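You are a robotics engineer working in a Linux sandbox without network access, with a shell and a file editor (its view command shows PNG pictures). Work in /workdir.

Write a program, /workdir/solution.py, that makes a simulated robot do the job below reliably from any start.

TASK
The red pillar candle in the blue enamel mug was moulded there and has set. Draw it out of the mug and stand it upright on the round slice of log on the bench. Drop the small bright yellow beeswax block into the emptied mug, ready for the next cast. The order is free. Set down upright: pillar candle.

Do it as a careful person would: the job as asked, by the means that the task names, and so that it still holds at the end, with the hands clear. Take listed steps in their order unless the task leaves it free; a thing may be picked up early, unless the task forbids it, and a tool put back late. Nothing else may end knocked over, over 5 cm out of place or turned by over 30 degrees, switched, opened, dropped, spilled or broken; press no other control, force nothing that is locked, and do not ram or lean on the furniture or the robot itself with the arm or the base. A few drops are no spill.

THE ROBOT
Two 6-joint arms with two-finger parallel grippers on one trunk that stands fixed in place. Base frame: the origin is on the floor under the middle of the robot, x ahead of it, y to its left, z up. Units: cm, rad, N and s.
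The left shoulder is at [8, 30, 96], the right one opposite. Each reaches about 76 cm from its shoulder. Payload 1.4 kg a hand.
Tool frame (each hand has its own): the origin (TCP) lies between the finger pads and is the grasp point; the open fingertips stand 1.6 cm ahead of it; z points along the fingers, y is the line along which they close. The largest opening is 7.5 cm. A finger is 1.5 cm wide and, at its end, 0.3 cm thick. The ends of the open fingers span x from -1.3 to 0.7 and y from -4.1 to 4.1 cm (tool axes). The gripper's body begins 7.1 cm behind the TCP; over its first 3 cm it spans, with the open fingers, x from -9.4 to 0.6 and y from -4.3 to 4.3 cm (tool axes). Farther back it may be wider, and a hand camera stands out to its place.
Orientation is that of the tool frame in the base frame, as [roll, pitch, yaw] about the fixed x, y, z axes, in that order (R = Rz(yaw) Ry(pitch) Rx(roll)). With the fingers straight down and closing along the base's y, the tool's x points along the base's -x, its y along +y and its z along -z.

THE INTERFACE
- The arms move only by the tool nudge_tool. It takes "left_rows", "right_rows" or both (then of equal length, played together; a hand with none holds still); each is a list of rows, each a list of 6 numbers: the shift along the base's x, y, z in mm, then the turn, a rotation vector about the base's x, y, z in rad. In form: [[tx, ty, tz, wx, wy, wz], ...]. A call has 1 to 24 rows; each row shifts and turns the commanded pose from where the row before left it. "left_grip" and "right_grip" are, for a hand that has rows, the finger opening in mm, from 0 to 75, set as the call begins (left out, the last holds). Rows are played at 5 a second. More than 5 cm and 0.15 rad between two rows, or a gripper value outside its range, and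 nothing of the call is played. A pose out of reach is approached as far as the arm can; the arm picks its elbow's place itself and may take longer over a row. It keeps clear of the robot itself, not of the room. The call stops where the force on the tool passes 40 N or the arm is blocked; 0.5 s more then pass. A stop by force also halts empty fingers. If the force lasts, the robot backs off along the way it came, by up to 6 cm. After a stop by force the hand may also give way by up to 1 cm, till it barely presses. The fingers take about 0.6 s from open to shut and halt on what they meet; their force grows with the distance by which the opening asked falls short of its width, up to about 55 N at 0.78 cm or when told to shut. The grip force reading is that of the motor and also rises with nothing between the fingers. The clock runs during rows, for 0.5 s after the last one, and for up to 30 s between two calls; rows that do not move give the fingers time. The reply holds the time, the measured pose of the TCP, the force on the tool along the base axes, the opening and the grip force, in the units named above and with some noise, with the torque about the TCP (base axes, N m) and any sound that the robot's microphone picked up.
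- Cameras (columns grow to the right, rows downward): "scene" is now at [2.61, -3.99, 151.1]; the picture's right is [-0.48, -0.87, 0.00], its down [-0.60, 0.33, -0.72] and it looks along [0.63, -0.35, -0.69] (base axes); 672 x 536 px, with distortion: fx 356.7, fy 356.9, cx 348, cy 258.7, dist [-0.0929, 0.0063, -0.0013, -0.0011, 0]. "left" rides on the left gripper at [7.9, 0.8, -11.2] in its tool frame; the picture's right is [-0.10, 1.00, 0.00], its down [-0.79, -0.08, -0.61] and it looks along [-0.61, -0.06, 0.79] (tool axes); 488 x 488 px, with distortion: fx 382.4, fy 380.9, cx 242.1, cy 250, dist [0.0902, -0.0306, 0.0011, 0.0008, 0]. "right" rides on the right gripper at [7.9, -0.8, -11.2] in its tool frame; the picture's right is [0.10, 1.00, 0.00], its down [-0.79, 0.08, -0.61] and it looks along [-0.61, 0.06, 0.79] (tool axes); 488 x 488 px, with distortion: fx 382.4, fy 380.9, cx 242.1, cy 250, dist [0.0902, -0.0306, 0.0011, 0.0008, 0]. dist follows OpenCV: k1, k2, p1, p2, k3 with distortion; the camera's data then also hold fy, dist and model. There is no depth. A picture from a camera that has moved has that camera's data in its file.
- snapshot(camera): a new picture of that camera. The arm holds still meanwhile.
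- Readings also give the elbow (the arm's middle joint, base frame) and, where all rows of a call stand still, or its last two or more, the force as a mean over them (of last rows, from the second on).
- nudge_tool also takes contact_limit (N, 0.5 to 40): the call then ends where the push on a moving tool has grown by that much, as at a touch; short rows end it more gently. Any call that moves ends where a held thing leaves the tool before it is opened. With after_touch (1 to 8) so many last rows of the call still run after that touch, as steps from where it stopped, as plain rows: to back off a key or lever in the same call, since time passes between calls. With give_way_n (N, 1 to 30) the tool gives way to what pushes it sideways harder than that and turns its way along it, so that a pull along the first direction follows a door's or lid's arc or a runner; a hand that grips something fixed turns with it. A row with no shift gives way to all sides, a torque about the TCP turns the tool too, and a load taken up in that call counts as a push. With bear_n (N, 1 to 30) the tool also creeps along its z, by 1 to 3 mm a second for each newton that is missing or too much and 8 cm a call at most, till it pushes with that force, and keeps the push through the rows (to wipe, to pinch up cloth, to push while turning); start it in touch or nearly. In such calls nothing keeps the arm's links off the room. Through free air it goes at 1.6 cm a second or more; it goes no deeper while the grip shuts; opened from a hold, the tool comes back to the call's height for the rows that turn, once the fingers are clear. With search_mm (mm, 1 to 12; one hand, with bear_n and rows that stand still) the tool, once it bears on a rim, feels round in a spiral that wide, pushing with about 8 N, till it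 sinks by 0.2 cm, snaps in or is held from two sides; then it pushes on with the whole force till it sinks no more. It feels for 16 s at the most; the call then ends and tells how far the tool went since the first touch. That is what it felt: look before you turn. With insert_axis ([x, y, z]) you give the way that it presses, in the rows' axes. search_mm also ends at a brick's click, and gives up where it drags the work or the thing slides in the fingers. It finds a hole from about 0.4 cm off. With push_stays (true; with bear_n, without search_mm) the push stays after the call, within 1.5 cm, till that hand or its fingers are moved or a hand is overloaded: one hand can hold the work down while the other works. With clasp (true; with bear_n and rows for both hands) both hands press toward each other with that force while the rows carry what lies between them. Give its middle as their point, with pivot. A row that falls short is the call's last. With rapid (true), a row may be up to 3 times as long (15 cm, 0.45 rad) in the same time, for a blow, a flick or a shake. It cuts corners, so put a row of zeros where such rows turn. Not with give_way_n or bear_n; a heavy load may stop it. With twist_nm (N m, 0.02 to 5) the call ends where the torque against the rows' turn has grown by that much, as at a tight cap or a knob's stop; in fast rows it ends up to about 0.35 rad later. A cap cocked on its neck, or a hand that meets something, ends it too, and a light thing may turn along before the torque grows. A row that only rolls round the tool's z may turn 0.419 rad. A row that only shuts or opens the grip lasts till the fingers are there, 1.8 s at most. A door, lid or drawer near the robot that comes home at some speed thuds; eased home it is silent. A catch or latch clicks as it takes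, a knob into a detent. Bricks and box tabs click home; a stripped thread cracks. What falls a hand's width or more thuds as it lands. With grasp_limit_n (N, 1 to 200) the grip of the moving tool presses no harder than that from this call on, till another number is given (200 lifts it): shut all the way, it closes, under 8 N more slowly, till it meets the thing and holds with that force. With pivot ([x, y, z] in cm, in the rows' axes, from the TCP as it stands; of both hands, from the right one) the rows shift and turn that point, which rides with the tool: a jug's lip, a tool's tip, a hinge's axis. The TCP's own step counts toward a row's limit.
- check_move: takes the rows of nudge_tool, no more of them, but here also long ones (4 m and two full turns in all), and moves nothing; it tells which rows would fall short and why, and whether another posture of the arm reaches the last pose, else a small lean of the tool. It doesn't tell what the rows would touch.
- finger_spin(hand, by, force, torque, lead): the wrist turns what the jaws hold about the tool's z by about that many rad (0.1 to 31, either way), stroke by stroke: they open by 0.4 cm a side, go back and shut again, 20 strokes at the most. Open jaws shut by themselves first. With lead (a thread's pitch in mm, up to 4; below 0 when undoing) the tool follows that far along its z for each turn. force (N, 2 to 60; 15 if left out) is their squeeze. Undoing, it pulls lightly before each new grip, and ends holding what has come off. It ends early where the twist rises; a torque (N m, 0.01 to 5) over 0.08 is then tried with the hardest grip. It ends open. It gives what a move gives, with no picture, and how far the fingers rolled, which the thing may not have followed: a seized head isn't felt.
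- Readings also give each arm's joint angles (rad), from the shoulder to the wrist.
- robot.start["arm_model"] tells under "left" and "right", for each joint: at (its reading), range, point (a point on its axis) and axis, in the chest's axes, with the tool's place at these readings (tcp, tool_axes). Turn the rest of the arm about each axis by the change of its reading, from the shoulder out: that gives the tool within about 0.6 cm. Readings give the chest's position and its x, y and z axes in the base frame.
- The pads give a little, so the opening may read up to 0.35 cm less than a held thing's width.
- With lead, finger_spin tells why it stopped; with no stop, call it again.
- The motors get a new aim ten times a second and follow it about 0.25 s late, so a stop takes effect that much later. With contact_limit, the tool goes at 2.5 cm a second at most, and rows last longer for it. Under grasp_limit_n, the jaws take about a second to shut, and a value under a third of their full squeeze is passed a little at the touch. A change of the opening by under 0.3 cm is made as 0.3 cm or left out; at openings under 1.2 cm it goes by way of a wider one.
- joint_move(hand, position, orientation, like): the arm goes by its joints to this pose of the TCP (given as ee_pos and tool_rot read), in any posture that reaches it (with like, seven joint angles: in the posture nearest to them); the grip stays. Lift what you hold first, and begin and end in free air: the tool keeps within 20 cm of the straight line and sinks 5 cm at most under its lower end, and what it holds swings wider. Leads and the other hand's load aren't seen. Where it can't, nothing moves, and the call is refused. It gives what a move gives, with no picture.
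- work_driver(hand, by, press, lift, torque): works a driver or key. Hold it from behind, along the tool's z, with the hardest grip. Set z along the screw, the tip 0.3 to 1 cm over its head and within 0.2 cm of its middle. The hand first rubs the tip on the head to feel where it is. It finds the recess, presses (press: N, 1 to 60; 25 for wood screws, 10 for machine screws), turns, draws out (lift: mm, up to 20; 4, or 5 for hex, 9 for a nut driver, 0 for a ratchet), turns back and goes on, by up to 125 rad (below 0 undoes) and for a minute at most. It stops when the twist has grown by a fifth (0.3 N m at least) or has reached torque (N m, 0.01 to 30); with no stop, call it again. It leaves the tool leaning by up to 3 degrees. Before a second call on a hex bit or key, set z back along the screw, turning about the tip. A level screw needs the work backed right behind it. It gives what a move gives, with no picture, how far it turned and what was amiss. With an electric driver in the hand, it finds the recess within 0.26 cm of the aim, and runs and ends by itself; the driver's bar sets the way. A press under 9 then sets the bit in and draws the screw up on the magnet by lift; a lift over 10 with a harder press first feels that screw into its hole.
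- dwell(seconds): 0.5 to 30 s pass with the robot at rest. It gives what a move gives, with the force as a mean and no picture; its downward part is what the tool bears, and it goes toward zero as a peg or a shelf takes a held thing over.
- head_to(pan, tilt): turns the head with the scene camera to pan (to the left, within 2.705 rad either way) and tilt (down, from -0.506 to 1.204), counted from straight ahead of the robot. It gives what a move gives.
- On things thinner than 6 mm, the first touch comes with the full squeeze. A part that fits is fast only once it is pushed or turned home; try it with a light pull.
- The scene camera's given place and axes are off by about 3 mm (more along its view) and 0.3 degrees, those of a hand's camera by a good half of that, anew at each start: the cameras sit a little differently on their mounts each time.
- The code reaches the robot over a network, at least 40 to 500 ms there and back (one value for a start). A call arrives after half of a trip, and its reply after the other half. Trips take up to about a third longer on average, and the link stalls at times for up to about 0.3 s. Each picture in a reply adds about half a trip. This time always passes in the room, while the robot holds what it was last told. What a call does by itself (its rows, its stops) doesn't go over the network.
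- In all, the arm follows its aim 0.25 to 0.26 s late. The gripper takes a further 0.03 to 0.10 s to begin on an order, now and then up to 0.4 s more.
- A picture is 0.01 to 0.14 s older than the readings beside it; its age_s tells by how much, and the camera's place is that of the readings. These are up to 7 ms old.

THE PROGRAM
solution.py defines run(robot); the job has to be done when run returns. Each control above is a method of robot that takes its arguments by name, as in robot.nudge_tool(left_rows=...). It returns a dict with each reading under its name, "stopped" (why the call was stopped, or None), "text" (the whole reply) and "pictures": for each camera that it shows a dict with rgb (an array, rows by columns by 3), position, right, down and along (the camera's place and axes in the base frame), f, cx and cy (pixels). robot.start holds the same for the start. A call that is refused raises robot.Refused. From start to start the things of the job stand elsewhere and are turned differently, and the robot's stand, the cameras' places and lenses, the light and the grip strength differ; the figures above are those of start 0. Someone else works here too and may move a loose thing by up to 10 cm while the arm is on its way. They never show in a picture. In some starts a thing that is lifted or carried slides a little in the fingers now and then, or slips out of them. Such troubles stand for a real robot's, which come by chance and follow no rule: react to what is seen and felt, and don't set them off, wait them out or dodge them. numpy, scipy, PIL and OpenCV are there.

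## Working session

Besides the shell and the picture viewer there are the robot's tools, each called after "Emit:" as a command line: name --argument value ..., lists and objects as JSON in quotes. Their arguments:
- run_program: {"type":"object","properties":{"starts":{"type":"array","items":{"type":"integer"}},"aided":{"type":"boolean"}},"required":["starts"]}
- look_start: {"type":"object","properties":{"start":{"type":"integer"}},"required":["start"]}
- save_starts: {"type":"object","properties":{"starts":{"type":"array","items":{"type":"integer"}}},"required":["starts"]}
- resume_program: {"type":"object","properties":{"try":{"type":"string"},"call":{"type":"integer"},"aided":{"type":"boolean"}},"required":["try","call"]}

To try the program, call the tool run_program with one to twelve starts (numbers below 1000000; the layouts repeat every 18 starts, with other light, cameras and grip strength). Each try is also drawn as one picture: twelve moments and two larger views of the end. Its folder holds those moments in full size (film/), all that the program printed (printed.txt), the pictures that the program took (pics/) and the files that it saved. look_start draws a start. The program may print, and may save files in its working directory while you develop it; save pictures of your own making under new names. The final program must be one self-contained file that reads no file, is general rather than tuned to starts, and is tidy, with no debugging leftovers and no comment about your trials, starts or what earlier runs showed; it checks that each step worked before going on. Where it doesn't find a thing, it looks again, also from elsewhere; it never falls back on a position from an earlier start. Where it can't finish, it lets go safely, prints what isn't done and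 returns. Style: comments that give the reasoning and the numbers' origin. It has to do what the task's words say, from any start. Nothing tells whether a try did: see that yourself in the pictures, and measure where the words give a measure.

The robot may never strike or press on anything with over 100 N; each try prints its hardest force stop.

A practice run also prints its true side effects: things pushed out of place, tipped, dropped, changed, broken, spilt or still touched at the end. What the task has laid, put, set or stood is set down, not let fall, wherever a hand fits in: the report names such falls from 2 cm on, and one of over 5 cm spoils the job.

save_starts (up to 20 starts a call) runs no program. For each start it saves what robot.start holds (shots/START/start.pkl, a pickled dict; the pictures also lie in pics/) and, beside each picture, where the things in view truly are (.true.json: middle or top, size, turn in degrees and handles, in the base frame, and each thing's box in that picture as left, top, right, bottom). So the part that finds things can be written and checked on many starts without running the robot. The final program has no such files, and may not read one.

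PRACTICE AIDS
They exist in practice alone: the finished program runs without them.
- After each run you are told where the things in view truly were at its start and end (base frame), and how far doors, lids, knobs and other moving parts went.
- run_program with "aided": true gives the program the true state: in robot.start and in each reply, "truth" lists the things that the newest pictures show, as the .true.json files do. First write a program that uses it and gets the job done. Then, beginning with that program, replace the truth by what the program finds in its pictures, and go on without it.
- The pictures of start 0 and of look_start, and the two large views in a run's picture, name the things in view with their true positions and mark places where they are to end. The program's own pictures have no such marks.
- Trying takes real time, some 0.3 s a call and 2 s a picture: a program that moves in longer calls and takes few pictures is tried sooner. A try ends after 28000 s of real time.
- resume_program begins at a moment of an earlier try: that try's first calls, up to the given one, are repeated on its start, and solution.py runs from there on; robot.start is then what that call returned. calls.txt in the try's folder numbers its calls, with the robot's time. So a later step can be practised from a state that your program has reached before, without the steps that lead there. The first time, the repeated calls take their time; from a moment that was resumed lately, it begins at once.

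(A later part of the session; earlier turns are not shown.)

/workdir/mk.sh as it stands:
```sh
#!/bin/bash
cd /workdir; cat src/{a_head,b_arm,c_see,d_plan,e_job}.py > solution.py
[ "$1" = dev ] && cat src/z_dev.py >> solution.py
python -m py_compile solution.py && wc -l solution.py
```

Emit:
run_program --starts '[781539,233871,51,69]' --aided true

```text
start 781539: the program ran to its end; ended at 96 s after 60 calls; force stops 0; side effects: none; picture: runs/029_start781539/film.png
truly, at the start (base frame, cm): pillar candle middle [63.0, -17.1, 99.6], turned -90.0 degrees; plain log slice middle [59.0, -1.4, 92.7], turned -65.0 degrees; beeswax block middle [57.3, -27.0, 93.5], turned -142.0 degrees; wicked candle jar middle [60.0, 18.9, 95.5], turned -90.0 degrees; enamel mug middle [64.9, -17.1, 96.3], turned 0.0 degrees; beeswax block middle [68.6, 32.0, 73.0], turned -98.0 degrees; beeswax block middle [68.5, 23.1, 73.0], turned -100.0 degrees; beeswax block middle [68.5, 41.1, 73.0], turned -100.0 degrees; birdhouse front middle [60.0, 63.0, 92.9], turned 2.0 degrees; electric branding iron middle [79.2, -33.0, 95.6], turned 0.0 degrees; craft drawer middle [73.3, 6.0, 74.5], slid to 0.0 (shut 0.0, open 42.0)
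truly, at the end (base frame, cm): pillar candle middle [59.4, -1.7, 100.4], turned -74.0 degrees; plain log slice middle [59.0, -1.4, 92.7], turned -66.0 degrees; beeswax block middle [62.5, -18.3, 95.6], turned 171.0 degrees; old horseshoe middle [59.7, -53.0, 92.5], turned -90.0 degrees; birdhouse front middle [60.0, 63.0, 92.9], turned 2.0 degrees; wicked candle jar middle [60.0, 18.9, 95.5], turned -90.0 degrees
truly, parts that move: craft drawer slides from 0 (shut) to 420 (open) mm: 0 at the start, 0 to 0 on the way, 0 at the end; branding iron switch turns from 0 (shut) to 50 (open) degrees: -0 at the start, -0 to -0 on the way, -0 at the end; tumbler lid turns from 0 (shut) to 100 (open) degrees: -0 at the start, -0 to -0 on the way, -0 at the end; wax melter dial turns from 0 (shut) to 90 (open) degrees: 0 at the start, 0 to 0 on the way, 0 at the end; wax spigot turns from 0 (shut) to 80 (open) degrees: 0 at the start, 0 to 0 on the way, 0 at the end; wire wheel switch turns from 0 (shut) to 50 (open) degrees: -0 at the start, -0 to -0 on the way, -0 at the end; tumbler switch turns from 0 (shut) to 50 (open) degrees: 0 at the start, 0 to 0 on the way, 0 at the end
Done: the candle stands on the log and the block is in the mug.

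start 233871: the program ran to its end; ended at 136 s after 73 calls; force stops 0; side effects: none; picture: runs/029_start233871/film.png
truly, at the start (base frame, cm): pillar candle middle [63.0, -17.1, 99.6], turned -90.0 degrees; plain log slice middle [59.0, -1.4, 92.7], turned -65.0 degrees; beeswax block middle [57.3, -27.0, 93.5], turned -142.0 degrees; wicked candle jar middle [60.0, 18.9, 95.5], turned -90.0 degrees; enamel mug middle [64.9, -17.1, 96.3], turned 0.0 degrees; beeswax block middle [68.6, 32.0, 73.0], turned -98.0 degrees; beeswax block middle [68.5, 23.1, 73.0], turned -100.0 degrees; beeswax block middle [68.5, 41.1, 73.0], turned -100.0 degrees; beeswax block middle [68.3, 14.2, 73.0], turned -97.0 degrees; electric branding iron middle [79.2, -33.0, 95.6], turned 0.0 degrees; craft drawer middle [73.3, 6.0, 74.5], slid to 0.0 (shut 0.0, open 42.0)
truly, at the end (base frame, cm): pillar candle middle [59.5, -1.7, 100.4], turned -74.0 degrees; plain log slice middle [59.0, -1.4, 92.7], turned -65.0 degrees; beeswax block middle [63.9, -17.9, 95.6], turned -177.0 degrees; old horseshoe middle [59.7, -53.0, 92.5], turned -90.0 degrees; birdhouse front middle [60.0, 63.0, 92.9], turned 2.0 degrees; wicked candle jar middle [60.0, 18.9, 95.5], turned -90.0 degrees; enamel mug middle [64.8, -17.1, 96.3], turned 0.0 degrees; wire wheel switch middle [72.0, -65.0, 95.0], turned to -0.0 degrees (shut 0.0, open 50.0)
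truly, parts that move: craft drawer slides from 0 (shut) to 420 (open) mm: 0 at the start, 0 to 0 on the way, 0 at the end; wire wheel switch turns from 0 (shut) to 50 (open) degrees: -0 at the start, -0 to -0 on the way, -0 at the end; branding iron switch turns from 0 (shut) to 50 (open) degrees: -0 at the start, -0 to -0 on the way, -0 at the end; tumbler switch turns from 0 (shut) to 50 (open) degrees: 0 at the start, 0 to 0 on the way, 0 at the end; tumbler lid turns from 0 (shut) to 100 (open) degrees: -0 at the start, -0 to -0 on the way, -0 at the end; wax melter dial turns from 0 (shut) to 90 (open) degrees: 0 at the start, 0 to 0 on the way, 0 at the end; wax spigot turns from 0 (shut) to 80 (open) degrees: 0 at the start, 0 to 0 on the way, 0 at the end
Done: the candle stands on the log and the block is in the mug.

start 51: the program ran to its end; ended at 90 s after 60 calls; force stops 0; side effects: none; picture: runs/029_start51/film.png
truly, at the start (base frame, cm): pillar candle middle [63.0, -17.1, 99.6], turned -90.0 degrees; plain log slice middle [59.0, -1.4, 92.7], turned -65.0 degrees; beeswax block middle [57.3, -27.0, 93.5], turned -142.0 degrees; wicked candle jar middle [60.0, 18.9, 95.5], turned -90.0 degrees; enamel mug middle [64.9, -17.1, 96.3], turned 0.0 degrees; beeswax block middle [68.6, 32.0, 73.0], turned -98.0 degrees; beeswax block middle [68.5, 23.1, 73.0], turned -100.0 degrees; beeswax block middle [68.5, 41.1, 73.0], turned -100.0 degrees; birdhouse front middle [60.0, 63.0, 92.9], turned 2.0 degrees; electric branding iron middle [79.2, -33.0, 95.6], turned 0.0 degrees; craft drawer middle [73.3, 6.0, 74.5], slid to 0.0 (shut 0.0, open 42.0)
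truly, at the end (base frame, cm): pillar candle middle [59.9, -1.5, 100.4], turned -74.0 degrees; plain log slice middle [59.0, -1.4, 92.7], turned -65.0 degrees; beeswax block middle [62.4, -18.0, 95.6], turned 176.0 degrees; old horseshoe middle [59.7, -53.0, 92.5], turned -90.0 degrees; birdhouse front middle [60.0, 63.0, 92.9], turned 2.0 degrees; wicked candle jar middle [60.0, 18.9, 95.5], turned -90.0 degrees; wire wheel switch middle [72.0, -65.0, 95.0], turned to -0.0 degrees (shut 0.0, open 50.0); enamel mug middle [64.8, -17.1, 96.3], turned 0.0 degrees
truly, parts that move: craft drawer slides from 0 (shut) to 420 (open) mm: 0 at the start, 0 to 0 on the way, 0 at the end; wire wheel switch turns from 0 (shut) to 50 (open) degrees: -0 at the start, -0 to -0 on the way, -0 at the end; tumbler lid turns from 0 (shut) to 100 (open) degrees: -0 at the start, -0 to -0 on the way, -0 at the end; branding iron switch turns from 0 (shut) to 50 (open) degrees: -0 at the start, -0 to -0 on the way, -0 at the end; wax melter dial turns from 0 (shut) to 90 (open) degrees: 0 at the start, 0 to 0 on the way, 0 at the end; wax spigot turns from 0 (shut) to 80 (open) degrees: 0 at the start, 0 to 0 on the way, 0 at the end; tumbler switch turns from 0 (shut) to 50 (open) degrees: 0 at the start, 0 to 0 on the way, 0 at the end
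Done: the candle stands on the log and the block is in the mug.

start 69: the program ran to its end; ended at 136 s after 84 calls; force stops 0; side effects: none; picture: runs/029_start69/film.png
truly, at the start (base frame, cm): pillar candle middle [63.0, -17.1, 99.6], turned -90.0 degrees; plain log slice middle [59.0, -1.4, 92.7], turned -65.0 degrees; beeswax block middle [57.3, -27.0, 93.5], turned -142.0 degrees; wicked candle jar middle [60.0, 18.9, 95.5], turned -90.0 degrees; enamel mug middle [64.9, -17.1, 96.3], turned 0.0 degrees; beeswax block middle [68.6, 32.0, 73.0], turned -98.0 degrees; beeswax block middle [68.5, 23.1, 73.0], turned -100.0 degrees; beeswax block middle [68.3, 14.2, 73.0], turned -97.0 degrees; electric branding iron middle [79.2, -33.0, 95.6], turned 0.0 degrees; craft drawer middle [73.3, 6.0, 74.5], slid to 0.0 (shut 0.0, open 42.0)
truly, at the end (base frame, cm): pillar candle middle [59.4, -1.5, 100.4], turned -74.0 degrees; plain log slice middle [59.0, -1.4, 92.7], turned -66.0 degrees; beeswax block middle [63.0, -15.6, 95.6], turned -151.0 degrees; old horseshoe middle [59.7, -53.0, 92.5], turned -90.0 degrees; birdhouse front middle [60.0, 63.0, 92.9], turned 2.0 degrees; wicked candle jar middle [60.0, 18.9, 95.5], turned -90.0 degrees
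truly, parts that move: craft drawer slides from 0 (shut) to 420 (open) mm: 0 at the start, 0 to 0 on the way, 0 at the end; tumbler lid turns from 0 (shut) to 100 (open) degrees: -0 at the start, -0 to -0 on the way, -0 at the end; branding iron switch turns from 0 (shut) to 50 (open) degrees: -0 at the start, -0 to -0 on the way, -0 at the end; wax melter dial turns from 0 (shut) to 90 (open) degrees: 0 at the start, 0 to 0 on the way, 0 at the end; wax spigot turns from 0 (shut) to 80 (open) degrees: 0 at the start, 0 to 0 on the way, 0 at the end; wire wheel switch turns from 0 (shut) to 50 (open) degrees: -0 at the start, -0 to -0 on the way, -0 at the end; tumbler switch turns from 0 (shut) to 50 (open) degrees: 0 at the start, 0 to 0 on the way, 0 at the end
Looking again: the right arm stopped: stopped in row 4 (right hand): the arm was blocked; the commanded pose is now the measured one
Done: the candle stands on the log and the block is in the mug.
```

```bash
cd /workdir && for d in runs/029_*; do echo == $d; n=$(grep "took block" $d/out.txt | head -1 | cut -d' ' -f1); awk -v n=$n '$1>=n-11 && $1<=n' $d/trace.txt | sed 's/push \[[^]]*\]//; s/fk-ee \[[^]]*\]//; s/trim \[[^]]*\]//; s/cmd-ee.*deg//; s/  */ /g' | grep -v "^[0-9]* \(withdr\|relax\)" | tail -8; done | cut -c1-120; grep -h -B2 -A2 STOP runs/029_start69/trace.txt runs/025*/trace.txt | sed 's/fk-ee \[[^]]*\]//; s/  */ /g' | cut -c1-190
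```

```text
== runs/029_start233871
50 settle 2 q [ 1 80 69 123 128 -63] err [ 0 0 -3 0 0 0] miss [ 0.5 -0.1 0.7] F [ 8.6 -1. 3.7] 
51 settle 2 q [ 1 80 69 123 128 -63] err [ 0 0 3 -1 0 1] miss [-0.2 -0. -0.5] F [0.9 0.1 0.9] 
52 settle 2 q [ 1 80 69 123 128 -63] err [ 0 0 -1 1 0 0] miss [-0.1 -0.1 0.3] F [15.3 -1.3 5.6] 
53 settle 2 q [ 1 80 69 123 128 -63] err [ 0 1 2 -1 0 0] miss [ 0.1 -0.1 -1.1] F [-1.5 0.1 -1.3] 
55 glide 6 q [ 3 80 85 104 129 -60] err [ 0 1 -2 0 0 0] miss [0.2 0.1 0.2] F [12.7 -1.7 5. ] 
56 settle 2 q [ 3 80 85 104 129 -60] err [ 0 0 -1 0 0 0] miss [0.1 0.1 0.1] F [-7.7 0.2 -2.1] 
57 grip 4 q [ 3 80 85 104 129 -60] err [ 0 -1 1 -1 0 0] miss [ 0.1 -0.1 0.1] F [-7.6 0.9 0.4] 
58 glide 4 q [ 3 83 71 115 129 -60] err [0 0 0 0 0 0] miss [ 0. -0.1 0.1] F [-9.8 0.5 -4.8] 
== runs/029_start51
37 glide 7 q [ 1 81 68 123 129 -62] err [ 0 -1 1 1 1 0] miss [-0.3 0. -0. ] F [-3. -0.3 -2.1] 
38 settle 2 q [ 1 81 68 123 129 -62] err [ 0 0 0 -1 0 0] miss [ 0.2 -0.2 0.2] F [ 9.9 -1.2 3.3] 
39 settle 2 q [ 1 81 68 123 129 -62] err [0 1 0 1 0 0] miss [-0.1 0.1 -0.4] F [-2.9 0.2 -2.5] 
40 settle 2 q [ 1 81 68 123 129 -62] err [0 0 0 0 0 0] miss [ 0.2 0.1 -0. ] F [ 8.2 -0.2 3.2] 
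42 glide 5 q [ 3 80 84 105 130 -60] err [ 0 1 -2 0 -1 0] miss [0.5 0.1 0.3] F [10.4 -1.1 6.5] 
43 settle 2 q [ 3 80 84 105 130 -60] err [ 0 1 -1 1 -1 0] miss [-0. -0. -0.2] F [-7.7 -0.1 -2.8] 
44 grip 4 q [ 3 80 84 105 130 -60] err [0 0 1 0 0 0] miss [-0.2 -0.1 -0.2] F [-8.1 0.1 0.3] 
45 glide 4 q [ 3 84 70 116 130 -60] err [ 0 0 1 -1 0 0] miss [ 0.1 -0.1 -0.1] F [-10.6 0.1 -5. ] 
== runs/029_start69
60 grip 4 q [-59 -46 191 70 158 0] err [ 0 1 0 -1 0 0] miss [ 0.4 -0. -0. ] F [1.2 0.6 2.1] 
61 travel 14 q [ -1 61 77 125 124 -59] err [ 0 0 -1 0 0 0] miss [0.1 0.1 0.2] F [-0.4 -0.6 -0.4] 
62 approa 3 q [ -1 63 79 125 124 -60] err [ 0 0 -1 0 0 0] miss [ 0.3 -0. 0.3] F [-3.6 -0.7 -1.1] 
64 glide 7 q [ 1 81 67 125 128 -63] err [ 0 0 0 0 0 -1] miss [ 0.1 0. -0. ] F [-4.9 -0. -0.8] 
66 glide 6 q [ 3 80 85 105 129 -60] err [ 0 0 -1 0 0 0] miss [ 0.2 -0.1 0.3] F [ 9.1 -1.3 4.5] 
67 settle 2 q [ 3 80 85 105 129 -60] err [ 0 1 -1 0 0 0] miss [ 0.2 -0. 0. ] F [-10.7 1.2 -2.8] 
68 grip 4 q [ 3 80 85 105 129 -60] err [ 0 0 -1 0 0 0] miss [ 0.1 -0.1 0.1] F [-7.5 -0.2 0. ] 
69 glide 4 q [ 3 83 71 116 129 -60] err [ 0 0 -1 0 0 0] miss [-0. -0.1 -0. ] F [-8.7 -0.4 -4.2] 
== runs/029_start781539
36 travel 15 q [ 0 61 78 125 125 -60] err [ 0 1 -2 2 -1 -1] miss [0. 0.1 0.3] F [-8.3 0.4 -6. ] 
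37 approa 3 q [ 0 64 79 125 125 -60] err [ 0 1 -3 1 0 0] miss [0.3 0. 0.5] F [-11.7 1.1 -4.9] 
38 settle 2 q [ 0 64 79 125 125 -60] err [ 0 -1 1 -1 0 0] miss [-0. -0.1 0. ] F [-7.2 0.4 -4.1] 
40 glide 7 q [ 1 81 67 124 128 -63] err [ 0 1 -2 1 0 0] miss [ 0. -0.1 -0. ] F [-8.2 0.2 -3.1] 
42 glide 6 q [ 3 79 86 104 128 -60] err [ 0 -1 0 -1 0 0] miss [0.1 0.2 0.2] F [ 5.8 -1.4 3.1] 
43 settle 2 q [ 3 79 86 104 128 -60] err [ 0 1 -2 2 0 0] miss [0. 0.1 0.1] F [ 2.8 -1. 0. ] 
44 grip 4 q [ 3 79 86 104 128 -60] err [ 0 1 -2 2 0 0] miss [0. 0. 0.2] F [-4.8 -1.1 0.1] 
45 glide 4 q [ 3 82 72 114 128 -60] err [ 0 1 -2 1 0 0] miss [ 0. -0.1 -0. ] F [-8.9 0.8 -4.3] 
14 grip 4 q [ 23 37 165 -20 157 -1] err [0 0 0 0 0 0] trim [ 0 0 -1 0 0 0] push [ 0 1 -1 -1 -1 1] miss [-0.1 -0. -0.1] cmd-ee [ 0.3 -0. -0. ] 1deg F [-4.8 -0.4 -0.1] 
15 lift_c 5 q [ 23 37 165 -20 157 -1] err [0 0 1 0 0 0] trim [ 0 0 -1 0 0 0] push [ 0 1 -1 -1 -1 1] miss [-0.1 0.1 -0.5] cmd-ee [ 0.5 -0. 3.9] 7deg F [ 3.2 0.1 -1.4] 
19 play 2 q [ 23 35 155 -9 157 -1] err [ 0 -1 -2 -4 0 0] trim [0 0 0 0 0 0] push [ 0 -1 -1 -1 0 -1] miss [ 0.5 -0.1 2.5] cmd-ee [ 1. -0. 6.6] 11deg F [ 3.8 -1.1 -3. ] STOP
19 glide 5 q [ 23 35 155 -9 157 -1] err [ 0 -1 -2 -4 0 0] trim [0 0 0 0 0 0] push [ 0 -1 -1 -1 0 -1] miss [ 0.5 -0.1 2.5] cmd-ee [ 1. -0. 6.6] 11deg F [ 3.8 -1.1 -3. ] STOP
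22 play 2 q [ 23 36 161 -16 157 -1] err [0 0 0 0 0 0] trim [0 0 0 0 0 0] push [ 0 -1 -1 -1 -1 0] miss [0. 0.1 0.4] cmd-ee [0.6 0.1 4.5] 7deg F [ 3.3 -0.1 -2.6] 
22 glide 3 q [ 23 36 161 -16 157 -1] err [0 0 0 0 0 0] trim [0 0 0 0 0 0] push [ 0 -1 1 -1 0 0] miss [0. 0.1 0.4] cmd-ee [0.6 0.1 4.5] 7deg F [ 3.3 -0.1 -2.6] STOP
23 settle 2 q [ 23 36 161 -16 157 -1] err [0 0 0 0 0 0] trim [0 0 0 0 0 0] push [ 0 -1 -1 1 -1 0] miss [-0. -0. 0.1] cmd-ee [0.5 0. 4.7] 8deg F [ 5.2 0.5 -1.3] 
24 glide 6 q [ 23 37 166 -22 157 -1] err [0 1 1 1 0 0] trim [0 0 0 0 0 0] push [ 0 1 1 -1 -1 0] miss [-0.1 -0.2 -0.9] cmd-ee [ 0.5 -0.1 3.3] 6deg F [10.2 -1.2 -0.9] 
--
14 grip 4 el1.64 err [ 0 0 0 0 -1 0] trim [0 0 0 0 0 0] push [ 0 1 -1 -1 -1 0] miss [-0.1 0. -0.1] cmd-ee [ 0.3 0. -0.1] 0deg F [-2.5 -0.2 -0.2] 
15 lift_c 5 el1.64 err [0 0 1 0 0 0] trim [0 0 0 0 0 0] push [ 0 1 -1 -1 -1 0] miss [-0.1 -0. -0.4] cmd-ee [ 0.6 -0.1 3.8] 7deg F [ 4.7 0.8 -2.8] 
19 play 2 el1.54 err [ 0 -2 -2 -4 0 0] trim [0 0 0 0 0 0] push [ 0 -1 -1 -1 0 0] miss [0.5 0.1 2.5] cmd-ee [1. 0.1 6.7] 11deg F [-0.6 0.6 -4.8] STOP
19 glide 5 el1.54 err [ 0 -2 -2 -4 0 0] trim [0 0 0 0 0 0] push [ 0 -1 -1 -1 0 0] miss [0.5 0.1 2.5] cmd-ee [1. 0.1 6.7] 11deg F [-0.6 0.6 -4.8] STOP
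22 play 2 el1.60 err [ 0 -1 0 0 0 0] trim [0 0 0 0 0 0] push [ 0 -1 -1 -1 0 0] miss [-0. -0.1 0.3] cmd-ee [ 0.6 -0.1 4.4] 7deg F [ 2.6 0.5 -4.9] 
22 glide 3 el1.60 err [ 0 -1 0 0 0 0] trim [0 0 0 0 0 0] push [ 0 -1 1 -1 0 -1] miss [-0. -0.1 0.3] cmd-ee [ 0.6 -0.1 4.4] 7deg F [ 2.6 0.5 -4.9] STOP
23 settle 2 el1.60 err [0 0 0 1 0 0] trim [0 0 0 0 0 0] push [ 0 -1 -1 -1 0 0] miss [-0.1 0.1 0.1] cmd-ee [ 0.5 -0.1 4.5] 7deg F [-1.8 0.3 -6.8] 
24 glide 5 el1.65 err [0 1 1 1 0 0] trim [0 0 0 0 0 0] push [ 0 1 1 -1 0 0] miss [-0.1 0. -0.7] cmd-ee [ 0.5 -0.1 3.6] 6deg F [ 2.8 0.6 -1.5] 
```

```bash
cd /workdir && sed -n 12,22p runs/029_start69/calls.txt | tr '\n' ';'; cat > solution.py <<'EOF'
import numpy as np
def run(robot):
    out=open('out.txt','w',buffering=1)
    z0=robot.start['right_ee_pos'][2]
    for i in range(8):
        r=robot.nudge_tool(right_rows=[[0,0,2.5,0,0,0]]*3+[[0.0]*6]*2)
        s=robot.snapshot(camera='right')
        T={t['name']:t for t in s.get('truth',[]) if 'centre' in t}
        print(i,'rise %.2f'%(r['right_ee_pos'][2]-z0),r['right_force'],r['right_wrist_torque'],r['stopped'],[(n[:6],T[n]['centre'],T[n].get('tilt')) for n in ('pillar candle','enamel mug') if n in T],file=out)
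EOF
```

```text
12 18.8 s nudge_tool;13 19.9 s nudge_tool;14 21.5 s nudge_tool;15 23.6 s nudge_tool;16 26.2 s nudge_tool;17 27.2 s joint_move;18 29.2 s nudge_tool;19 30.1 s joint_move;20 32.2 s nudge_tool;21 33.1 s joint_move;22 34.6 s nudge_tool;
```

Emit:
resume_program --try "029_start69" --call 15 --aided true

```text
start 69: the program ran to its end; ended at 39 s after 16 calls; force stops 0; side effects: candle is still touched; picture: runs/030_start69/film.png
truly, at the start (base frame, cm): pillar candle middle [63.0, -17.1, 99.6], turned -90.0 degrees; plain log slice middle [59.0, -1.4, 92.7], turned -65.0 degrees; beeswax block middle [57.3, -27.0, 93.5], turned -142.0 degrees; wicked candle jar middle [60.0, 18.9, 95.5], turned -90.0 degrees; enamel mug middle [64.9, -17.1, 96.3], turned 0.0 degrees; beeswax block middle [68.6, 32.0, 73.0], turned -98.0 degrees; beeswax block middle [68.5, 23.1, 73.0], turned -100.0 degrees; beeswax block middle [68.3, 14.2, 73.0], turned -97.0 degrees; electric branding iron middle [79.2, -33.0, 95.6], turned 0.0 degrees; craft drawer middle [73.3, 6.0, 74.5], slid to 0.0 (shut 0.0, open 42.0)
truly, at the end (base frame, cm): pillar candle middle [63.1, -16.8, 104.7], turned -89.0 degrees; plain log slice middle [59.0, -1.4, 92.7], turned -65.0 degrees; beeswax block middle [57.3, -27.0, 93.5], turned -142.0 degrees; enamel mug middle [64.9, -17.1, 96.3], turned 0.0 degrees; electric branding iron middle [79.2, -33.0, 95.6], turned 0.0 degrees; tumbler lid middle [92.5, -5.0, 107.2], turned to -0.0 degrees (shut 0.0, open 100.0); stone tumbler middle [94.2, -5.0, 99.9], turned -90.0 degrees; birdhouse front middle [60.0, 63.0, 92.9], turned 2.0 degrees; wicked candle jar middle [60.0, 18.9, 95.5], turned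 -90.0 degrees; craft drawer middle [73.3, 6.0, 74.5], slid to 0.0 (shut 0.0, open 42.0); wax melter dial middle [88.2, 18.2, 98.0], turned to 0.0 degrees (shut 0.0, open 90.0); wax spigot middle [83.5, 23.1, 108.3], turned to 0.0 degrees (shut 0.0, open 80.0)
truly, parts that move: craft drawer slides from 0 (shut) to 420 (open) mm: 0 at the start, 0 to 0 on the way, 0 at the end; tumbler switch turns from 0 (shut) to 50 (open) degrees: 0 at the start, 0 to 0 on the way, 0 at the end; tumbler lid turns from 0 (shut) to 100 (open) degrees: -0 at the start, -0 to -0 on the way, -0 at the end; wax melter dial turns from 0 (shut) to 90 (open) degrees: 0 at the start, 0 to 0 on the way, 0 at the end; wax spigot turns from 0 (shut) to 80 (open) degrees: 0 at the start, 0 to 0 on the way, 0 at the end
```

```bash
cd /workdir && cat runs/030_*/out.txt
```

```text
0 rise -0.02 [-0.8, -0.3, -5.3] [0.06, -0.23, 0.02] None [('pillar', [62.9, -16.8, 99.6], 0), ('enamel', [64.9, -17.1, 96.3], 0)]
1 rise 0.31 [-3.3, 0.1, -6.1] [0.05, -0.17, 0.04] None [('pillar', [62.8, -16.9, 100.0], 1), ('enamel', [64.9, -17.1, 96.3], 0)]
2 rise 1.02 [-1.5, -1.9, -6.9] [0.06, -0.14, 0.01] None [('pillar', [62.8, -16.8, 100.7], 1), ('enamel', [64.9, -17.1, 96.3], 0)]
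3 rise 1.72 [-3.5, -0.3, -5.8] [0.02, -0.15, 0.0] None [('pillar', [62.9, -16.8, 101.4], 1), ('enamel', [64.9, -17.1, 96.3], 0)]
4 rise 2.36 [-2.5, 0.3, -6.9] [0.01, -0.14, 0.0] None [('pillar', [62.9, -16.8, 102.0], 1), ('enamel', [64.9, -17.1, 96.3], 0)]
5 rise 3.17 [-2.4, -1.2, -7.7] [0.03, -0.17, 0.01] None [('pillar', [63.0, -16.8, 102.8], 1), ('enamel', [64.9, -17.1, 96.3], 0)]
6 rise 4.08 [-2.1, -0.7, -6.5] [0.06, -0.2, 0.03] None [('pillar', [63.0, -16.8, 103.7], 1), ('enamel', [64.9, -17.1, 96.3], 0)]
7 rise 5.05 [-2.9, -0.8, -6.6] [0.08, -0.16, 0.02] None [('pillar', [63.1, -16.8, 104.7], 1), ('enamel', [64.9, -17.1, 96.3], 0)]
```

```bash
cd /workdir && ./mk.sh && cp solution.py good_v4.py && awk 'length>105{print FNR": "length}' solution.py; diff good_v3.py solution.py | grep '^[<>]' | cut -c1-130; grep -c "truth\|open(\|pickle" solution.py; md5sum solution.py
```

```text
1317 solution.py
>         self.high[3] = 1.25             # with the arm stretched, the wrist's pitch stalls at 1.3 rad
<     whole = ndimage.grey_closing(view.blue, 17)     # covers a block in it, some 15 pixels across
>     whole = np.maximum(view.blue, view.yellow)      # a block in it counts as part of it
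<     for seed in blobs(view, whole, RIM - 0.5, 4, 0.45):
<         fit = match(view, view.blue, mug_clouds(seed), seed, ON_BENCH, 12)
>     for seed in blobs(view, whole, RIM - 0.5, 4, 0.45, count=6):
>         fit = match(view, whole, mug_clouds(seed), seed, ON_BENCH, 12)
> def block_way(arm, place, frame):
>     """The TCP's stops on its way to the block: two to look from, then the grip.
> 
>     The first is drawn in by 2.5 cm, since a raised steep hand reaches less far than a low one.
>     """
>     return [place - 7.5 * frame[:, 2] - 2.5 * level(arm.heading_to(place)),
>             place - 4 * frame[:, 2], place]
> 
> 
<                 way_in = [(place - d * frame[:, 2], frame) for d in (0, 3, 7)]
>                 way_in = [(stop, frame) for stop in block_way(arm, place, frame)]
<         arm, back = plan.arm, -plan.frame[:, 2]
>         arm = plan.arm
<         self.approach(arm, plan.place + 7.5 * back, plan.frame)
>         self.approach(arm, block_way(arm, plan.place, plan.frame)[0], plan.frame)
<         for distance in (4, 0):
>         for stop in block_way(arm, plan.place, plan.frame)[1:]:
<             arm.glide(plan.place - distance * plan.frame[:, 2], plan.frame, step=1, lean=0.3)
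>             arm.glide(stop, plan.frame, step=1, lean=0.3)
0
bbeef5ca12fb5b71bfa647526de6e29b  solution.py
```

Emit:
run_program --starts '[2160,2161,2162,2163,2164,2165,2166,2167,2168]' --aided false

```text
start 2160: the program ran to its end; ended at 88 s after 59 calls; force stops 0; side effects: none; picture: runs/031_start2160/film.png
truly, at the start (base frame, cm): pillar candle middle [58.0, -23.1, 99.6], turned -90.0 degrees; plain log slice middle [59.9, -5.5, 92.7], turned 13.0 degrees; beeswax block middle [55.1, -35.5, 93.5], turned -56.0 degrees; enamel mug middle [59.9, -23.1, 96.3], turned 0.0 degrees; wicked candle jar middle [55.0, 12.9, 95.5], turned -90.0 degrees; old horseshoe middle [54.7, -58.0, 92.5], turned -90.0 degrees
truly, at the end (base frame, cm): pillar candle middle [60.1, -5.1, 100.4], turned -73.0 degrees; plain log slice middle [59.9, -5.5, 92.7], turned 13.0 degrees; beeswax block middle [58.2, -23.2, 95.8], turned 10.0 degrees; birdhouse front middle [55.0, 58.0, 92.9], turned 2.0 degrees; old horseshoe middle [54.7, -58.0, 92.5], turned -90.0 degrees; enamel mug middle [59.9, -23.1, 96.3], turned 0.0 degrees; wicked candle jar middle [55.0, 12.9, 95.5], turned -90.0 degrees; wire wheel switch middle [67.0, -70.0, 95.0], turned to -0.0 degrees (shut 0.0, open 50.0)
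truly, parts that move: wire wheel switch turns from 0 (shut) to 50 (open) degrees: -0 at the start, -0 to -0 on the way, -0 at the end; tumbler lid turns from 0 (shut) to 100 (open) degrees: -0 at the start, -0 to -0 on the way, -0 at the end; branding iron switch turns from 0 (shut) to 50 (open) degrees: -0 at the start, -0 to -0 on the way, -0 at the end; tumbler switch turns from 0 (shut) to 50 (open) degrees: 0 at the start, 0 to 0 on the way, 0 at the end; craft drawer slides from 0 (shut) to 420 (open) mm: 0 at the start, 0 to 0 on the way, 0 at the end; wax melter dial turns from 0 (shut) to 90 (open) degrees: 0 at the start, 0 to 0 on the way, 0 at the end; wax spigot turns from 0 (shut) to 80 (open) degrees: 0 at the start, 0 to 0 on the way, 0 at the end
Done: the candle stands on the log and the block is in the mug.

start 2161: the program ran to its end; ended at 138 s after 78 calls; force stops 0; side effects: none; picture: runs/031_start2161/film.png
truly, at the start (base frame, cm): pillar candle middle [68.0, -2.0, 99.6], turned -90.0 degrees; plain log slice middle [74.0, 16.6, 92.7], turned 1.0 degrees; beeswax block middle [67.0, -16.4, 93.5], turned -6.0 degrees; wicked candle jar middle [65.0, 34.0, 95.5], turned -90.0 degrees; old horseshoe middle [64.7, -53.0, 92.5], turned -90.0 degrees; enamel mug middle [69.9, -2.0, 96.3], turned 0.0 degrees; birdhouse front middle [65.0, 63.0, 92.9], turned 2.0 degrees
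truly, at the end (base frame, cm): pillar candle middle [74.0, 17.1, 100.4], turned -73.0 degrees; plain log slice middle [74.0, 16.6, 92.7], turned 1.0 degrees; beeswax block middle [67.6, -1.7, 95.6], turned 24.0 degrees; old horseshoe middle [64.7, -53.0, 92.5], turned -90.0 degrees; wicked candle jar middle [65.0, 34.0, 95.5], turned -90.0 degrees; birdhouse front middle [65.0, 63.0, 92.9], turned 2.0 degrees
truly, parts that move: wax spigot turns from 0 (shut) to 80 (open) degrees: 0 at the start, 0 to 0 on the way, 0 at the end; tumbler lid turns from 0 (shut) to 100 (open) degrees: -0 at the start, -0 to -0 on the way, -0 at the end; wax melter dial turns from 0 (shut) to 90 (open) degrees: 0 at the start, 0 to 0 on the way, 0 at the end; craft drawer slides from 0 (shut) to 420 (open) mm: 0 at the start, 0 to 0 on the way, 0 at the end; branding iron switch turns from 0 (shut) to 50 (open) degrees: -0 at the start, -0 to -0 on the way, -0 at the end; drill press ram slides from 0 (shut) to 80 (open) mm: -0 at the start, -0 to -0 on the way, -0 at the end
Done: the candle stands on the log and the block is in the mug.

start 2162: the program ran to its end; ended at 97 s after 59 calls; force stops 0; side effects: none; picture: runs/031_start2162/film.png
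truly, at the start (base frame, cm): pillar candle middle [66.3, -7.0, 99.6], turned -90.0 degrees; plain log slice middle [69.4, 11.8, 92.7], turned 158.0 degrees; beeswax block middle [60.9, -15.8, 93.5], turned -175.0 degrees; wicked candle jar middle [63.3, 29.0, 95.5], turned -90.0 degrees; enamel mug middle [68.2, -7.0, 96.3], turned 0.0 degrees; birdhouse front middle [60.0, 63.0, 92.9], turned 2.0 degrees; electric branding iron middle [79.2, -33.0, 95.6], turned 0.0 degrees; craft drawer middle [73.3, 6.0, 74.5], slid to 0.0 (shut 0.0, open 42.0); branding iron switch middle [82.0, -33.0, 99.4], turned to -0.0 degrees (shut 0.0, open 50.0)
truly, at the end (base frame, cm): pillar candle middle [69.3, 10.8, 100.4], turned -75.0 degrees; plain log slice middle [69.4, 11.8, 92.7], turned 158.0 degrees; beeswax block middle [65.0, -7.1, 95.6], turned -166.0 degrees; old horseshoe middle [59.7, -53.0, 92.5], turned -90.0 degrees; birdhouse front middle [60.0, 63.0, 92.9], turned 2.0 degrees; wicked candle jar middle [63.3, 29.0, 95.5], turned -90.0 degrees
truly, parts that move: craft drawer slides from 0 (shut) to 420 (open) mm: 0 at the start, 0 to 0 on the way, 0 at the end; branding iron switch turns from 0 (shut) to 50 (open) degrees: -0 at the start, -0 to -0 on the way, -0 at the end; tumbler switch turns from 0 (shut) to 50 (open) degrees: 0 at the start, 0 to 0 on the way, 0 at the end; tumbler lid turns from 0 (shut) to 100 (open) degrees: -0 at the start, -0 to -0 on the way, -0 at the end; wax spigot turns from 0 (shut) to 80 (open) degrees: 0 at the start, 0 to 0 on the way, 0 at the end; wax melter dial turns from 0 (shut) to 90 (open) degrees: 0 at the start, 0 to 0 on the way, 0 at the end
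Done: the candle stands on the log and the block is in the mug.

start 2163: the program ran to its end; ended at 107 s after 59 calls; force stops 0; side effects: none; picture: runs/031_start2163/film.png
truly, at the start (base frame, cm): pillar candle middle [68.0, 4.6, 99.6], turned -90.0 degrees; plain log slice middle [63.7, 16.9, 92.7], turned -124.0 degrees; beeswax block middle [59.7, -23.1, 93.5], turned 43.0 degrees; wicked candle jar middle [65.0, 40.6, 95.5], turned -90.0 degrees; enamel mug middle [69.9, 4.6, 96.3], turned 0.0 degrees; birdhouse front middle [65.0, 68.0, 92.9], turned 2.0 degrees
truly, at the end (base frame, cm): pillar candle middle [63.6, 16.4, 100.4], turned -84.0 degrees; plain log slice middle [63.7, 16.9, 92.7], turned -124.0 degrees; beeswax block middle [67.7, 5.1, 95.9], turned 30.0 degrees; wicked candle jar middle [65.0, 40.6, 95.5], turned -90.0 degrees; old horseshoe middle [64.7, -48.0, 92.5], turned -90.0 degrees; birdhouse front middle [65.0, 68.0, 92.9], turned 2.0 degrees
truly, parts that move: wax spigot turns from 0 (shut) to 80 (open) degrees: 0 at the start, 0 to 0 on the way, 0 at the end; craft drawer slides from 0 (shut) to 420 (open) mm: 0 at the start, 0 to 0 on the way, 0 at the end; wax melter dial turns from 0 (shut) to 90 (open) degrees: 0 at the start, 0 to 0 on the way, 0 at the end; tumbler lid turns from 0 (shut) to 100 (open) degrees: -0 at the start, -0 to -0 on the way, -0 at the end; branding iron switch turns from 0 (shut) to 50 (open) degrees: -0 at the start, -0 to -0 on the way, -0 at the end; wire wheel switch turns from 0 (shut) to 50 (open) degrees: -0 at the start, -0 to -0 on the way, -0 at the end; tumbler switch turns from 0 (shut) to 50 (open) degrees: 0 at the start, 0 to 0 on the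 way, 0 at the end
Done: the candle stands on the log and the block is in the mug.

start 2164: the program ran to its end; ended at 106 s after 62 calls; force stops 0; side effects: none; picture: runs/031_start2164/film.png
truly, at the start (base frame, cm): pillar candle middle [70.4, -7.0, 99.6], turned -90.0 degrees; plain log slice middle [58.8, 9.8, 92.7], turned -162.0 degrees; beeswax block middle [59.0, -12.6, 93.5], turned -173.0 degrees; wicked candle jar middle [67.4, 29.0, 95.5], turned -90.0 degrees; beeswax block middle [68.6, 32.0, 73.0], turned -98.0 degrees; beeswax block middle [68.5, 23.1, 73.0], turned -100.0 degrees; beeswax block middle [68.5, 41.1, 73.0], turned -100.0 degrees; beeswax block middle [68.3, 14.2, 73.0], turned -97.0 degrees; birdhouse front middle [60.0, 63.0, 92.9], turned 2.0 degrees; enamel mug middle [72.3, -7.0, 96.3], turned 0.0 degrees; electric branding iron middle [79.2, -33.0, 95.6], turned 0.0 degrees; craft drawer middle [73.3, 6.0, 74.5], slid to 0.0 (shut 0.0, open 42.0)
truly, at the end (base frame, cm): pillar candle middle [59.3, 9.5, 100.4], turned -61.0 degrees; plain log slice middle [58.8, 9.8, 92.7], turned -162.0 degrees; beeswax block middle [69.0, -6.6, 95.6], turned -153.0 degrees; camp mug top [70.3, -7.0, 92.6], turned 0.0 degrees; old horseshoe middle [59.7, -53.0, 92.5], turned -90.0 degrees; birdhouse front middle [60.0, 63.0, 92.9], turned 2.0 degrees; wicked candle jar middle [67.4, 29.0, 95.5], turned -90.0 degrees
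truly, parts that move: craft drawer slides from 0 (shut) to 420 (open) mm: 0 at the start, 0 to 0 on the way, 0 at the end; tumbler lid turns from 0 (shut) to 100 (open) degrees: -0 at the start, -0 to -0 on the way, -0 at the end; wax spigot turns from 0 (shut) to 80 (open) degrees: 0 at the start, 0 to 0 on the way, 0 at the end; wax melter dial turns from 0 (shut) to 90 (open) degrees: 0 at the start, 0 to 0 on the way, 0 at the end; branding iron switch turns from 0 (shut) to 50 (open) degrees: -0 at the start, -0 to -0 on the way, -0 at the end
Done: the candle stands on the log and the block is in the mug.

start 2165: the program ran to its end; ended at 94 s after 58 calls; force stops 0; side effects: none; picture: runs/031_start2165/film.png
truly, at the start (base frame, cm): pillar candle middle [63.0, -21.9, 99.6], turned -90.0 degrees; plain log slice middle [66.1, -0.7, 92.7], turned 32.0 degrees; beeswax block middle [54.4, -36.8, 93.5], turned -105.0 degrees; enamel mug middle [64.9, -21.9, 96.3], turned 0.0 degrees; wicked candle jar middle [60.0, 14.1, 95.5], turned -90.0 degrees; beeswax block middle [68.5, -27.1, 73.0], turned -94.0 degrees; beeswax block middle [68.6, 27.0, 73.0], turned -98.0 degrees; beeswax block middle [68.5, 36.1, 73.0], turned -100.0 degrees; birdhouse front middle [60.0, 58.0, 92.9], turned 2.0 degrees; beeswax block middle [68.4, -18.2, 73.0], turned -90.0 degrees; old horseshoe middle [59.7, -58.0, 92.5], turned -90.0 degrees; beeswax block middle [68.5, 18.1, 73.0], turned -100.0 degrees; electric branding iron middle [79.2, -38.0, 95.6], turned 0.0 degrees
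truly, at the end (base frame, cm): pillar candle middle [67.1, -0.3, 100.4], turned -70.0 degrees; plain log slice middle [66.1, -0.7, 92.7], turned 32.0 degrees; beeswax block middle [61.9, -21.2, 95.6], turned -151.0 degrees; birdhouse front middle [60.0, 58.0, 92.9], turned 2.0 degrees; old horseshoe middle [59.7, -58.0, 92.5], turned -90.0 degrees; birch block middle [60.0, 78.0, 94.5], turned -86.0 degrees; enamel mug middle [64.9, -21.8, 96.3], turned 0.0 degrees
truly, parts that move: tumbler lid turns from 0 (shut) to 100 (open) degrees: -0 at the start, -0 to -0 on the way, -0 at the end; craft drawer slides from 0 (shut) to 420 (open) mm: 0 at the start, 0 to 0 on the way, 0 at the end; branding iron switch turns from 0 (shut) to 50 (open) degrees: -0 at the start, -0 to -0 on the way, -0 at the end; tumbler switch turns from 0 (shut) to 50 (open) degrees: 0 at the start, 0 to 0 on the way, 0 at the end; wax melter dial turns from 0 (shut) to 90 (open) degrees: 0 at the start, 0 to 0 on the way, 0 at the end; wax spigot turns from 0 (shut) to 80 (open) degrees: 0 at the start, 0 to 0 on the way, 0 at the end; wire wheel switch turns from 0 (shut) to 50 (open) degrees: -0 at the start, -0 to -0 on the way, -0 at the end
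Done: the candle stands on the log and the block is in the mug.

start 2166: the program ran to its end; ended at 102 s after 60 calls; force stops 0; side effects: none; picture: runs/031_start2166/film.png
truly, at the start (base frame, cm): pillar candle middle [63.0, -10.7, 99.6], turned -90.0 degrees; plain log slice middle [67.3, 8.7, 92.7], turned 163.0 degrees; beeswax block middle [57.1, -34.3, 93.5], turned 131.0 degrees; wicked candle jar middle [60.0, 25.3, 95.5], turned -90.0 degrees; old horseshoe middle [59.7, -48.0, 92.5], turned -90.0 degrees; enamel mug middle [64.9, -10.7, 96.3], turned 0.0 degrees; beeswax block middle [68.5, 28.1, 73.0], turned -100.0 degrees; beeswax block middle [68.6, 37.0, 73.0], turned -98.0 degrees; craft drawer middle [73.3, 11.0, 74.5], slid to 0.0 (shut 0.0, open 42.0); electric branding iron middle [79.2, -28.0, 95.6], turned 0.0 degrees; birdhouse front middle [60.0, 68.0, 92.9], turned 2.0 degrees; wire wheel switch middle [72.0, -60.0, 95.0], turned to -0.0 degrees (shut 0.0, open 50.0)
truly, at the end (base frame, cm): pillar candle middle [68.1, 8.7, 100.4], turned -73.0 degrees; plain log slice middle [67.3, 8.7, 92.7], turned 163.0 degrees; beeswax block middle [62.1, -11.7, 95.6], turned 172.0 degrees; old horseshoe middle [59.7, -48.0, 92.5], turned -90.0 degrees; birdhouse front middle [60.0, 68.0, 92.9], turned 2.0 degrees; wicked candle jar middle [60.0, 25.3, 95.5], turned -90.0 degrees; polish slurry jug middle [61.0, -75.8, 96.0], turned -90.0 degrees; wire wheel switch middle [72.0, -60.0, 95.0], turned to -0.0 degrees (shut 0.0, open 50.0)
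truly, parts that move: craft drawer slides from 0 (shut) to 420 (open) mm: 0 at the start, 0 to 0 on the way, 0 at the end; wire wheel switch turns from 0 (shut) to 50 (open) degrees: -0 at the start, -0 to -0 on the way, -0 at the end; tumbler lid turns from 0 (shut) to 100 (open) degrees: -0 at the start, -0 to -0 on the way, -0 at the end; wax spigot turns from 0 (shut) to 80 (open) degrees: 0 at the start, 0 to 0 on the way, 0 at the end; wax melter dial turns from 0 (shut) to 90 (open) degrees: 0 at the start, 0 to 0 on the way, 0 at the end; wire brush wheel turns from 0 (shut) to 360 (open) degrees: 0 at the start, 0 to 0 on the way, 0 at the end
Done: the candle stands on the log and the block is in the mug.

start 2167: the program ran to its end; ended at 107 s after 59 calls; force stops 0; side effects: none; picture: runs/031_start2167/film.png
truly, at the start (base frame, cm): pillar candle middle [63.0, -12.3, 99.6], turned -90.0 degrees; plain log slice middle [59.4, 3.8, 92.7], turned -24.0 degrees; beeswax block middle [58.5, -34.0, 93.5], turned 51.0 degrees; wicked candle jar middle [60.0, 23.7, 95.5], turned -90.0 degrees; enamel mug middle [64.9, -12.3, 96.3], turned 0.0 degrees; beeswax block middle [68.5, 28.1, 73.0], turned -100.0 degrees; beeswax block middle [68.6, 37.0, 73.0], turned -98.0 degrees; beeswax block middle [68.3, 19.2, 73.0], turned -97.0 degrees; craft drawer middle [73.3, 11.0, 74.5], slid to 0.0 (shut 0.0, open 42.0); electric branding iron middle [79.2, -28.0, 95.6], turned 0.0 degrees; birdhouse front middle [60.0, 68.0, 92.9], turned 2.0 degrees; wire wheel switch middle [72.0, -60.0, 95.0], turned to -0.0 degrees (shut 0.0, open 50.0)
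truly, at the end (base frame, cm): pillar candle middle [59.7, 4.4, 100.4], turned -75.0 degrees; plain log slice middle [59.4, 3.8, 92.7], turned -24.0 degrees; beeswax block middle [61.9, -12.6, 95.6], turned 8.0 degrees; old horseshoe middle [59.7, -48.0, 92.5], turned -90.0 degrees; birdhouse front middle [60.0, 68.0, 92.9], turned 2.0 degrees; wicked candle jar middle [60.0, 23.7, 95.5], turned -90.0 degrees; polish slurry jug middle [61.0, -75.8, 96.0], turned -90.0 degrees
truly, parts that move: craft drawer slides from 0 (shut) to 420 (open) mm: 0 at the start, 0 to 0 on the way, 0 at the end; wire wheel switch turns from 0 (shut) to 50 (open) degrees: -0 at the start, -0 to -0 on the way, -0 at the end; tumbler lid turns from 0 (shut) to 100 (open) degrees: -0 at the start, -0 to -0 on the way, -0 at the end; branding iron switch turns from 0 (shut) to 50 (open) degrees: -0 at the start, -0 to -0 on the way, -0 at the end; wax melter dial turns from 0 (shut) to 90 (open) degrees: 0 at the start, 0 to 0 on the way, 0 at the end; wax spigot turns from 0 (shut) to 80 (open) degrees: 0 at the start, 0 to 0 on the way, 0 at the end; wire brush wheel turns from 0 (shut) to 360 (open) degrees: 0 at the start, 0 to 0 on the way, 0 at the end; tumbler switch turns from 0 (shut) to 50 (open) degrees: 0 at the start, 0 to 0 on the way, 0 at the end
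Done: the candle stands on the log and the block is in the mug.

start 2168: the program ran to its end; ended at 142 s after 86 calls; force stops 0; side effects: none; picture: runs/031_start2168/film.png
truly, at the start (base frame, cm): pillar candle middle [59.2, -12.0, 99.6], turned -90.0 degrees; plain log slice middle [67.9, 13.4, 92.7], turned -24.0 degrees; beeswax block middle [55.5, -24.1, 93.5], turned 80.0 degrees; wicked candle jar middle [56.2, 24.0, 95.5], turned -90.0 degrees; enamel mug middle [61.1, -12.0, 96.3], turned 0.0 degrees; beeswax block middle [68.6, 27.0, 73.0], turned -98.0 degrees; birdhouse front middle [60.0, 58.0, 92.9], turned 2.0 degrees; beeswax block middle [68.5, 18.1, 73.0], turned -100.0 degrees; electric branding iron middle [79.2, -38.0, 95.6], turned 0.0 degrees; branding iron switch middle [82.0, -38.0, 99.4], turned to -0.0 degrees (shut 0.0, open 50.0)
truly, at the end (base frame, cm): pillar candle middle [67.4, 12.8, 100.4], turned -64.0 degrees; plain log slice middle [67.9, 13.4, 92.7], turned -23.0 degrees; beeswax block middle [59.0, -12.3, 95.9], turned 20.0 degrees; birdhouse front middle [60.0, 58.0, 92.9], turned 2.0 degrees; old horseshoe middle [59.7, -58.0, 92.5], turned -90.0 degrees; wicked candle jar middle [56.2, 24.0, 95.5], turned -90.0 degrees; birch block middle [60.0, 78.0, 94.5], turned -86.0 degrees
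truly, parts that move: branding iron switch turns from 0 (shut) to 50 (open) degrees: -0 at the start, -0 to -0 on the way, -0 at the end; craft drawer slides from 0 (shut) to 420 (open) mm: 0 at the start, 0 to 0 on the way, 0 at the end; wax spigot turns from 0 (shut) to 80 (open) degrees: 0 at the start, 0 to 0 on the way, 0 at the end; tumbler lid turns from 0 (shut) to 100 (open) degrees: -0 at the start, -0 to -0 on the way, -0 at the end; wax melter dial turns from 0 (shut) to 90 (open) degrees: 0 at the start, 0 to 0 on the way, 0 at the end; tumbler switch turns from 0 (shut) to 50 (open) degrees: 0 at the start, 0 to 0 on the way, 0 at the end; drill press ram slides from 0 (shut) to 80 (open) mm: -0 at the start, -0 to -0 on the way, -0 at the end
Done: the candle stands on the log and the block is in the mug.
```

```bash
cd /workdir && md5sum solution.py good_v4.py && ls
```

```text
bbeef5ca12fb5b71bfa647526de6e29b  solution.py
bbeef5ca12fb5b71bfa647526de6e29b  good_v4.py
__pycache__
end_a.png
end_b.png
endm.py
exp_lib.py
fake.py
good_v3.py
good_v4.py
kin.py
mk.sh
mont.py
pics
rep.sh
runs
sheet.py
shots
solution.py
src
src_old
src_v2
src_v3
start0
t1.py
t10.py
t11.py
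t12.py
t13.py
t14.py
t15.py
t16.py
t17.py
t18.py
t19.py
t2.py
t20.py
t21.py
t22.py
t23.py
t24.py
t25.py
t26.pkl
t26.py
t27.py
t3.py
t4.py
t5.py
t6.py
t7.py
t8.py
t9.py
tmp_a.png
```

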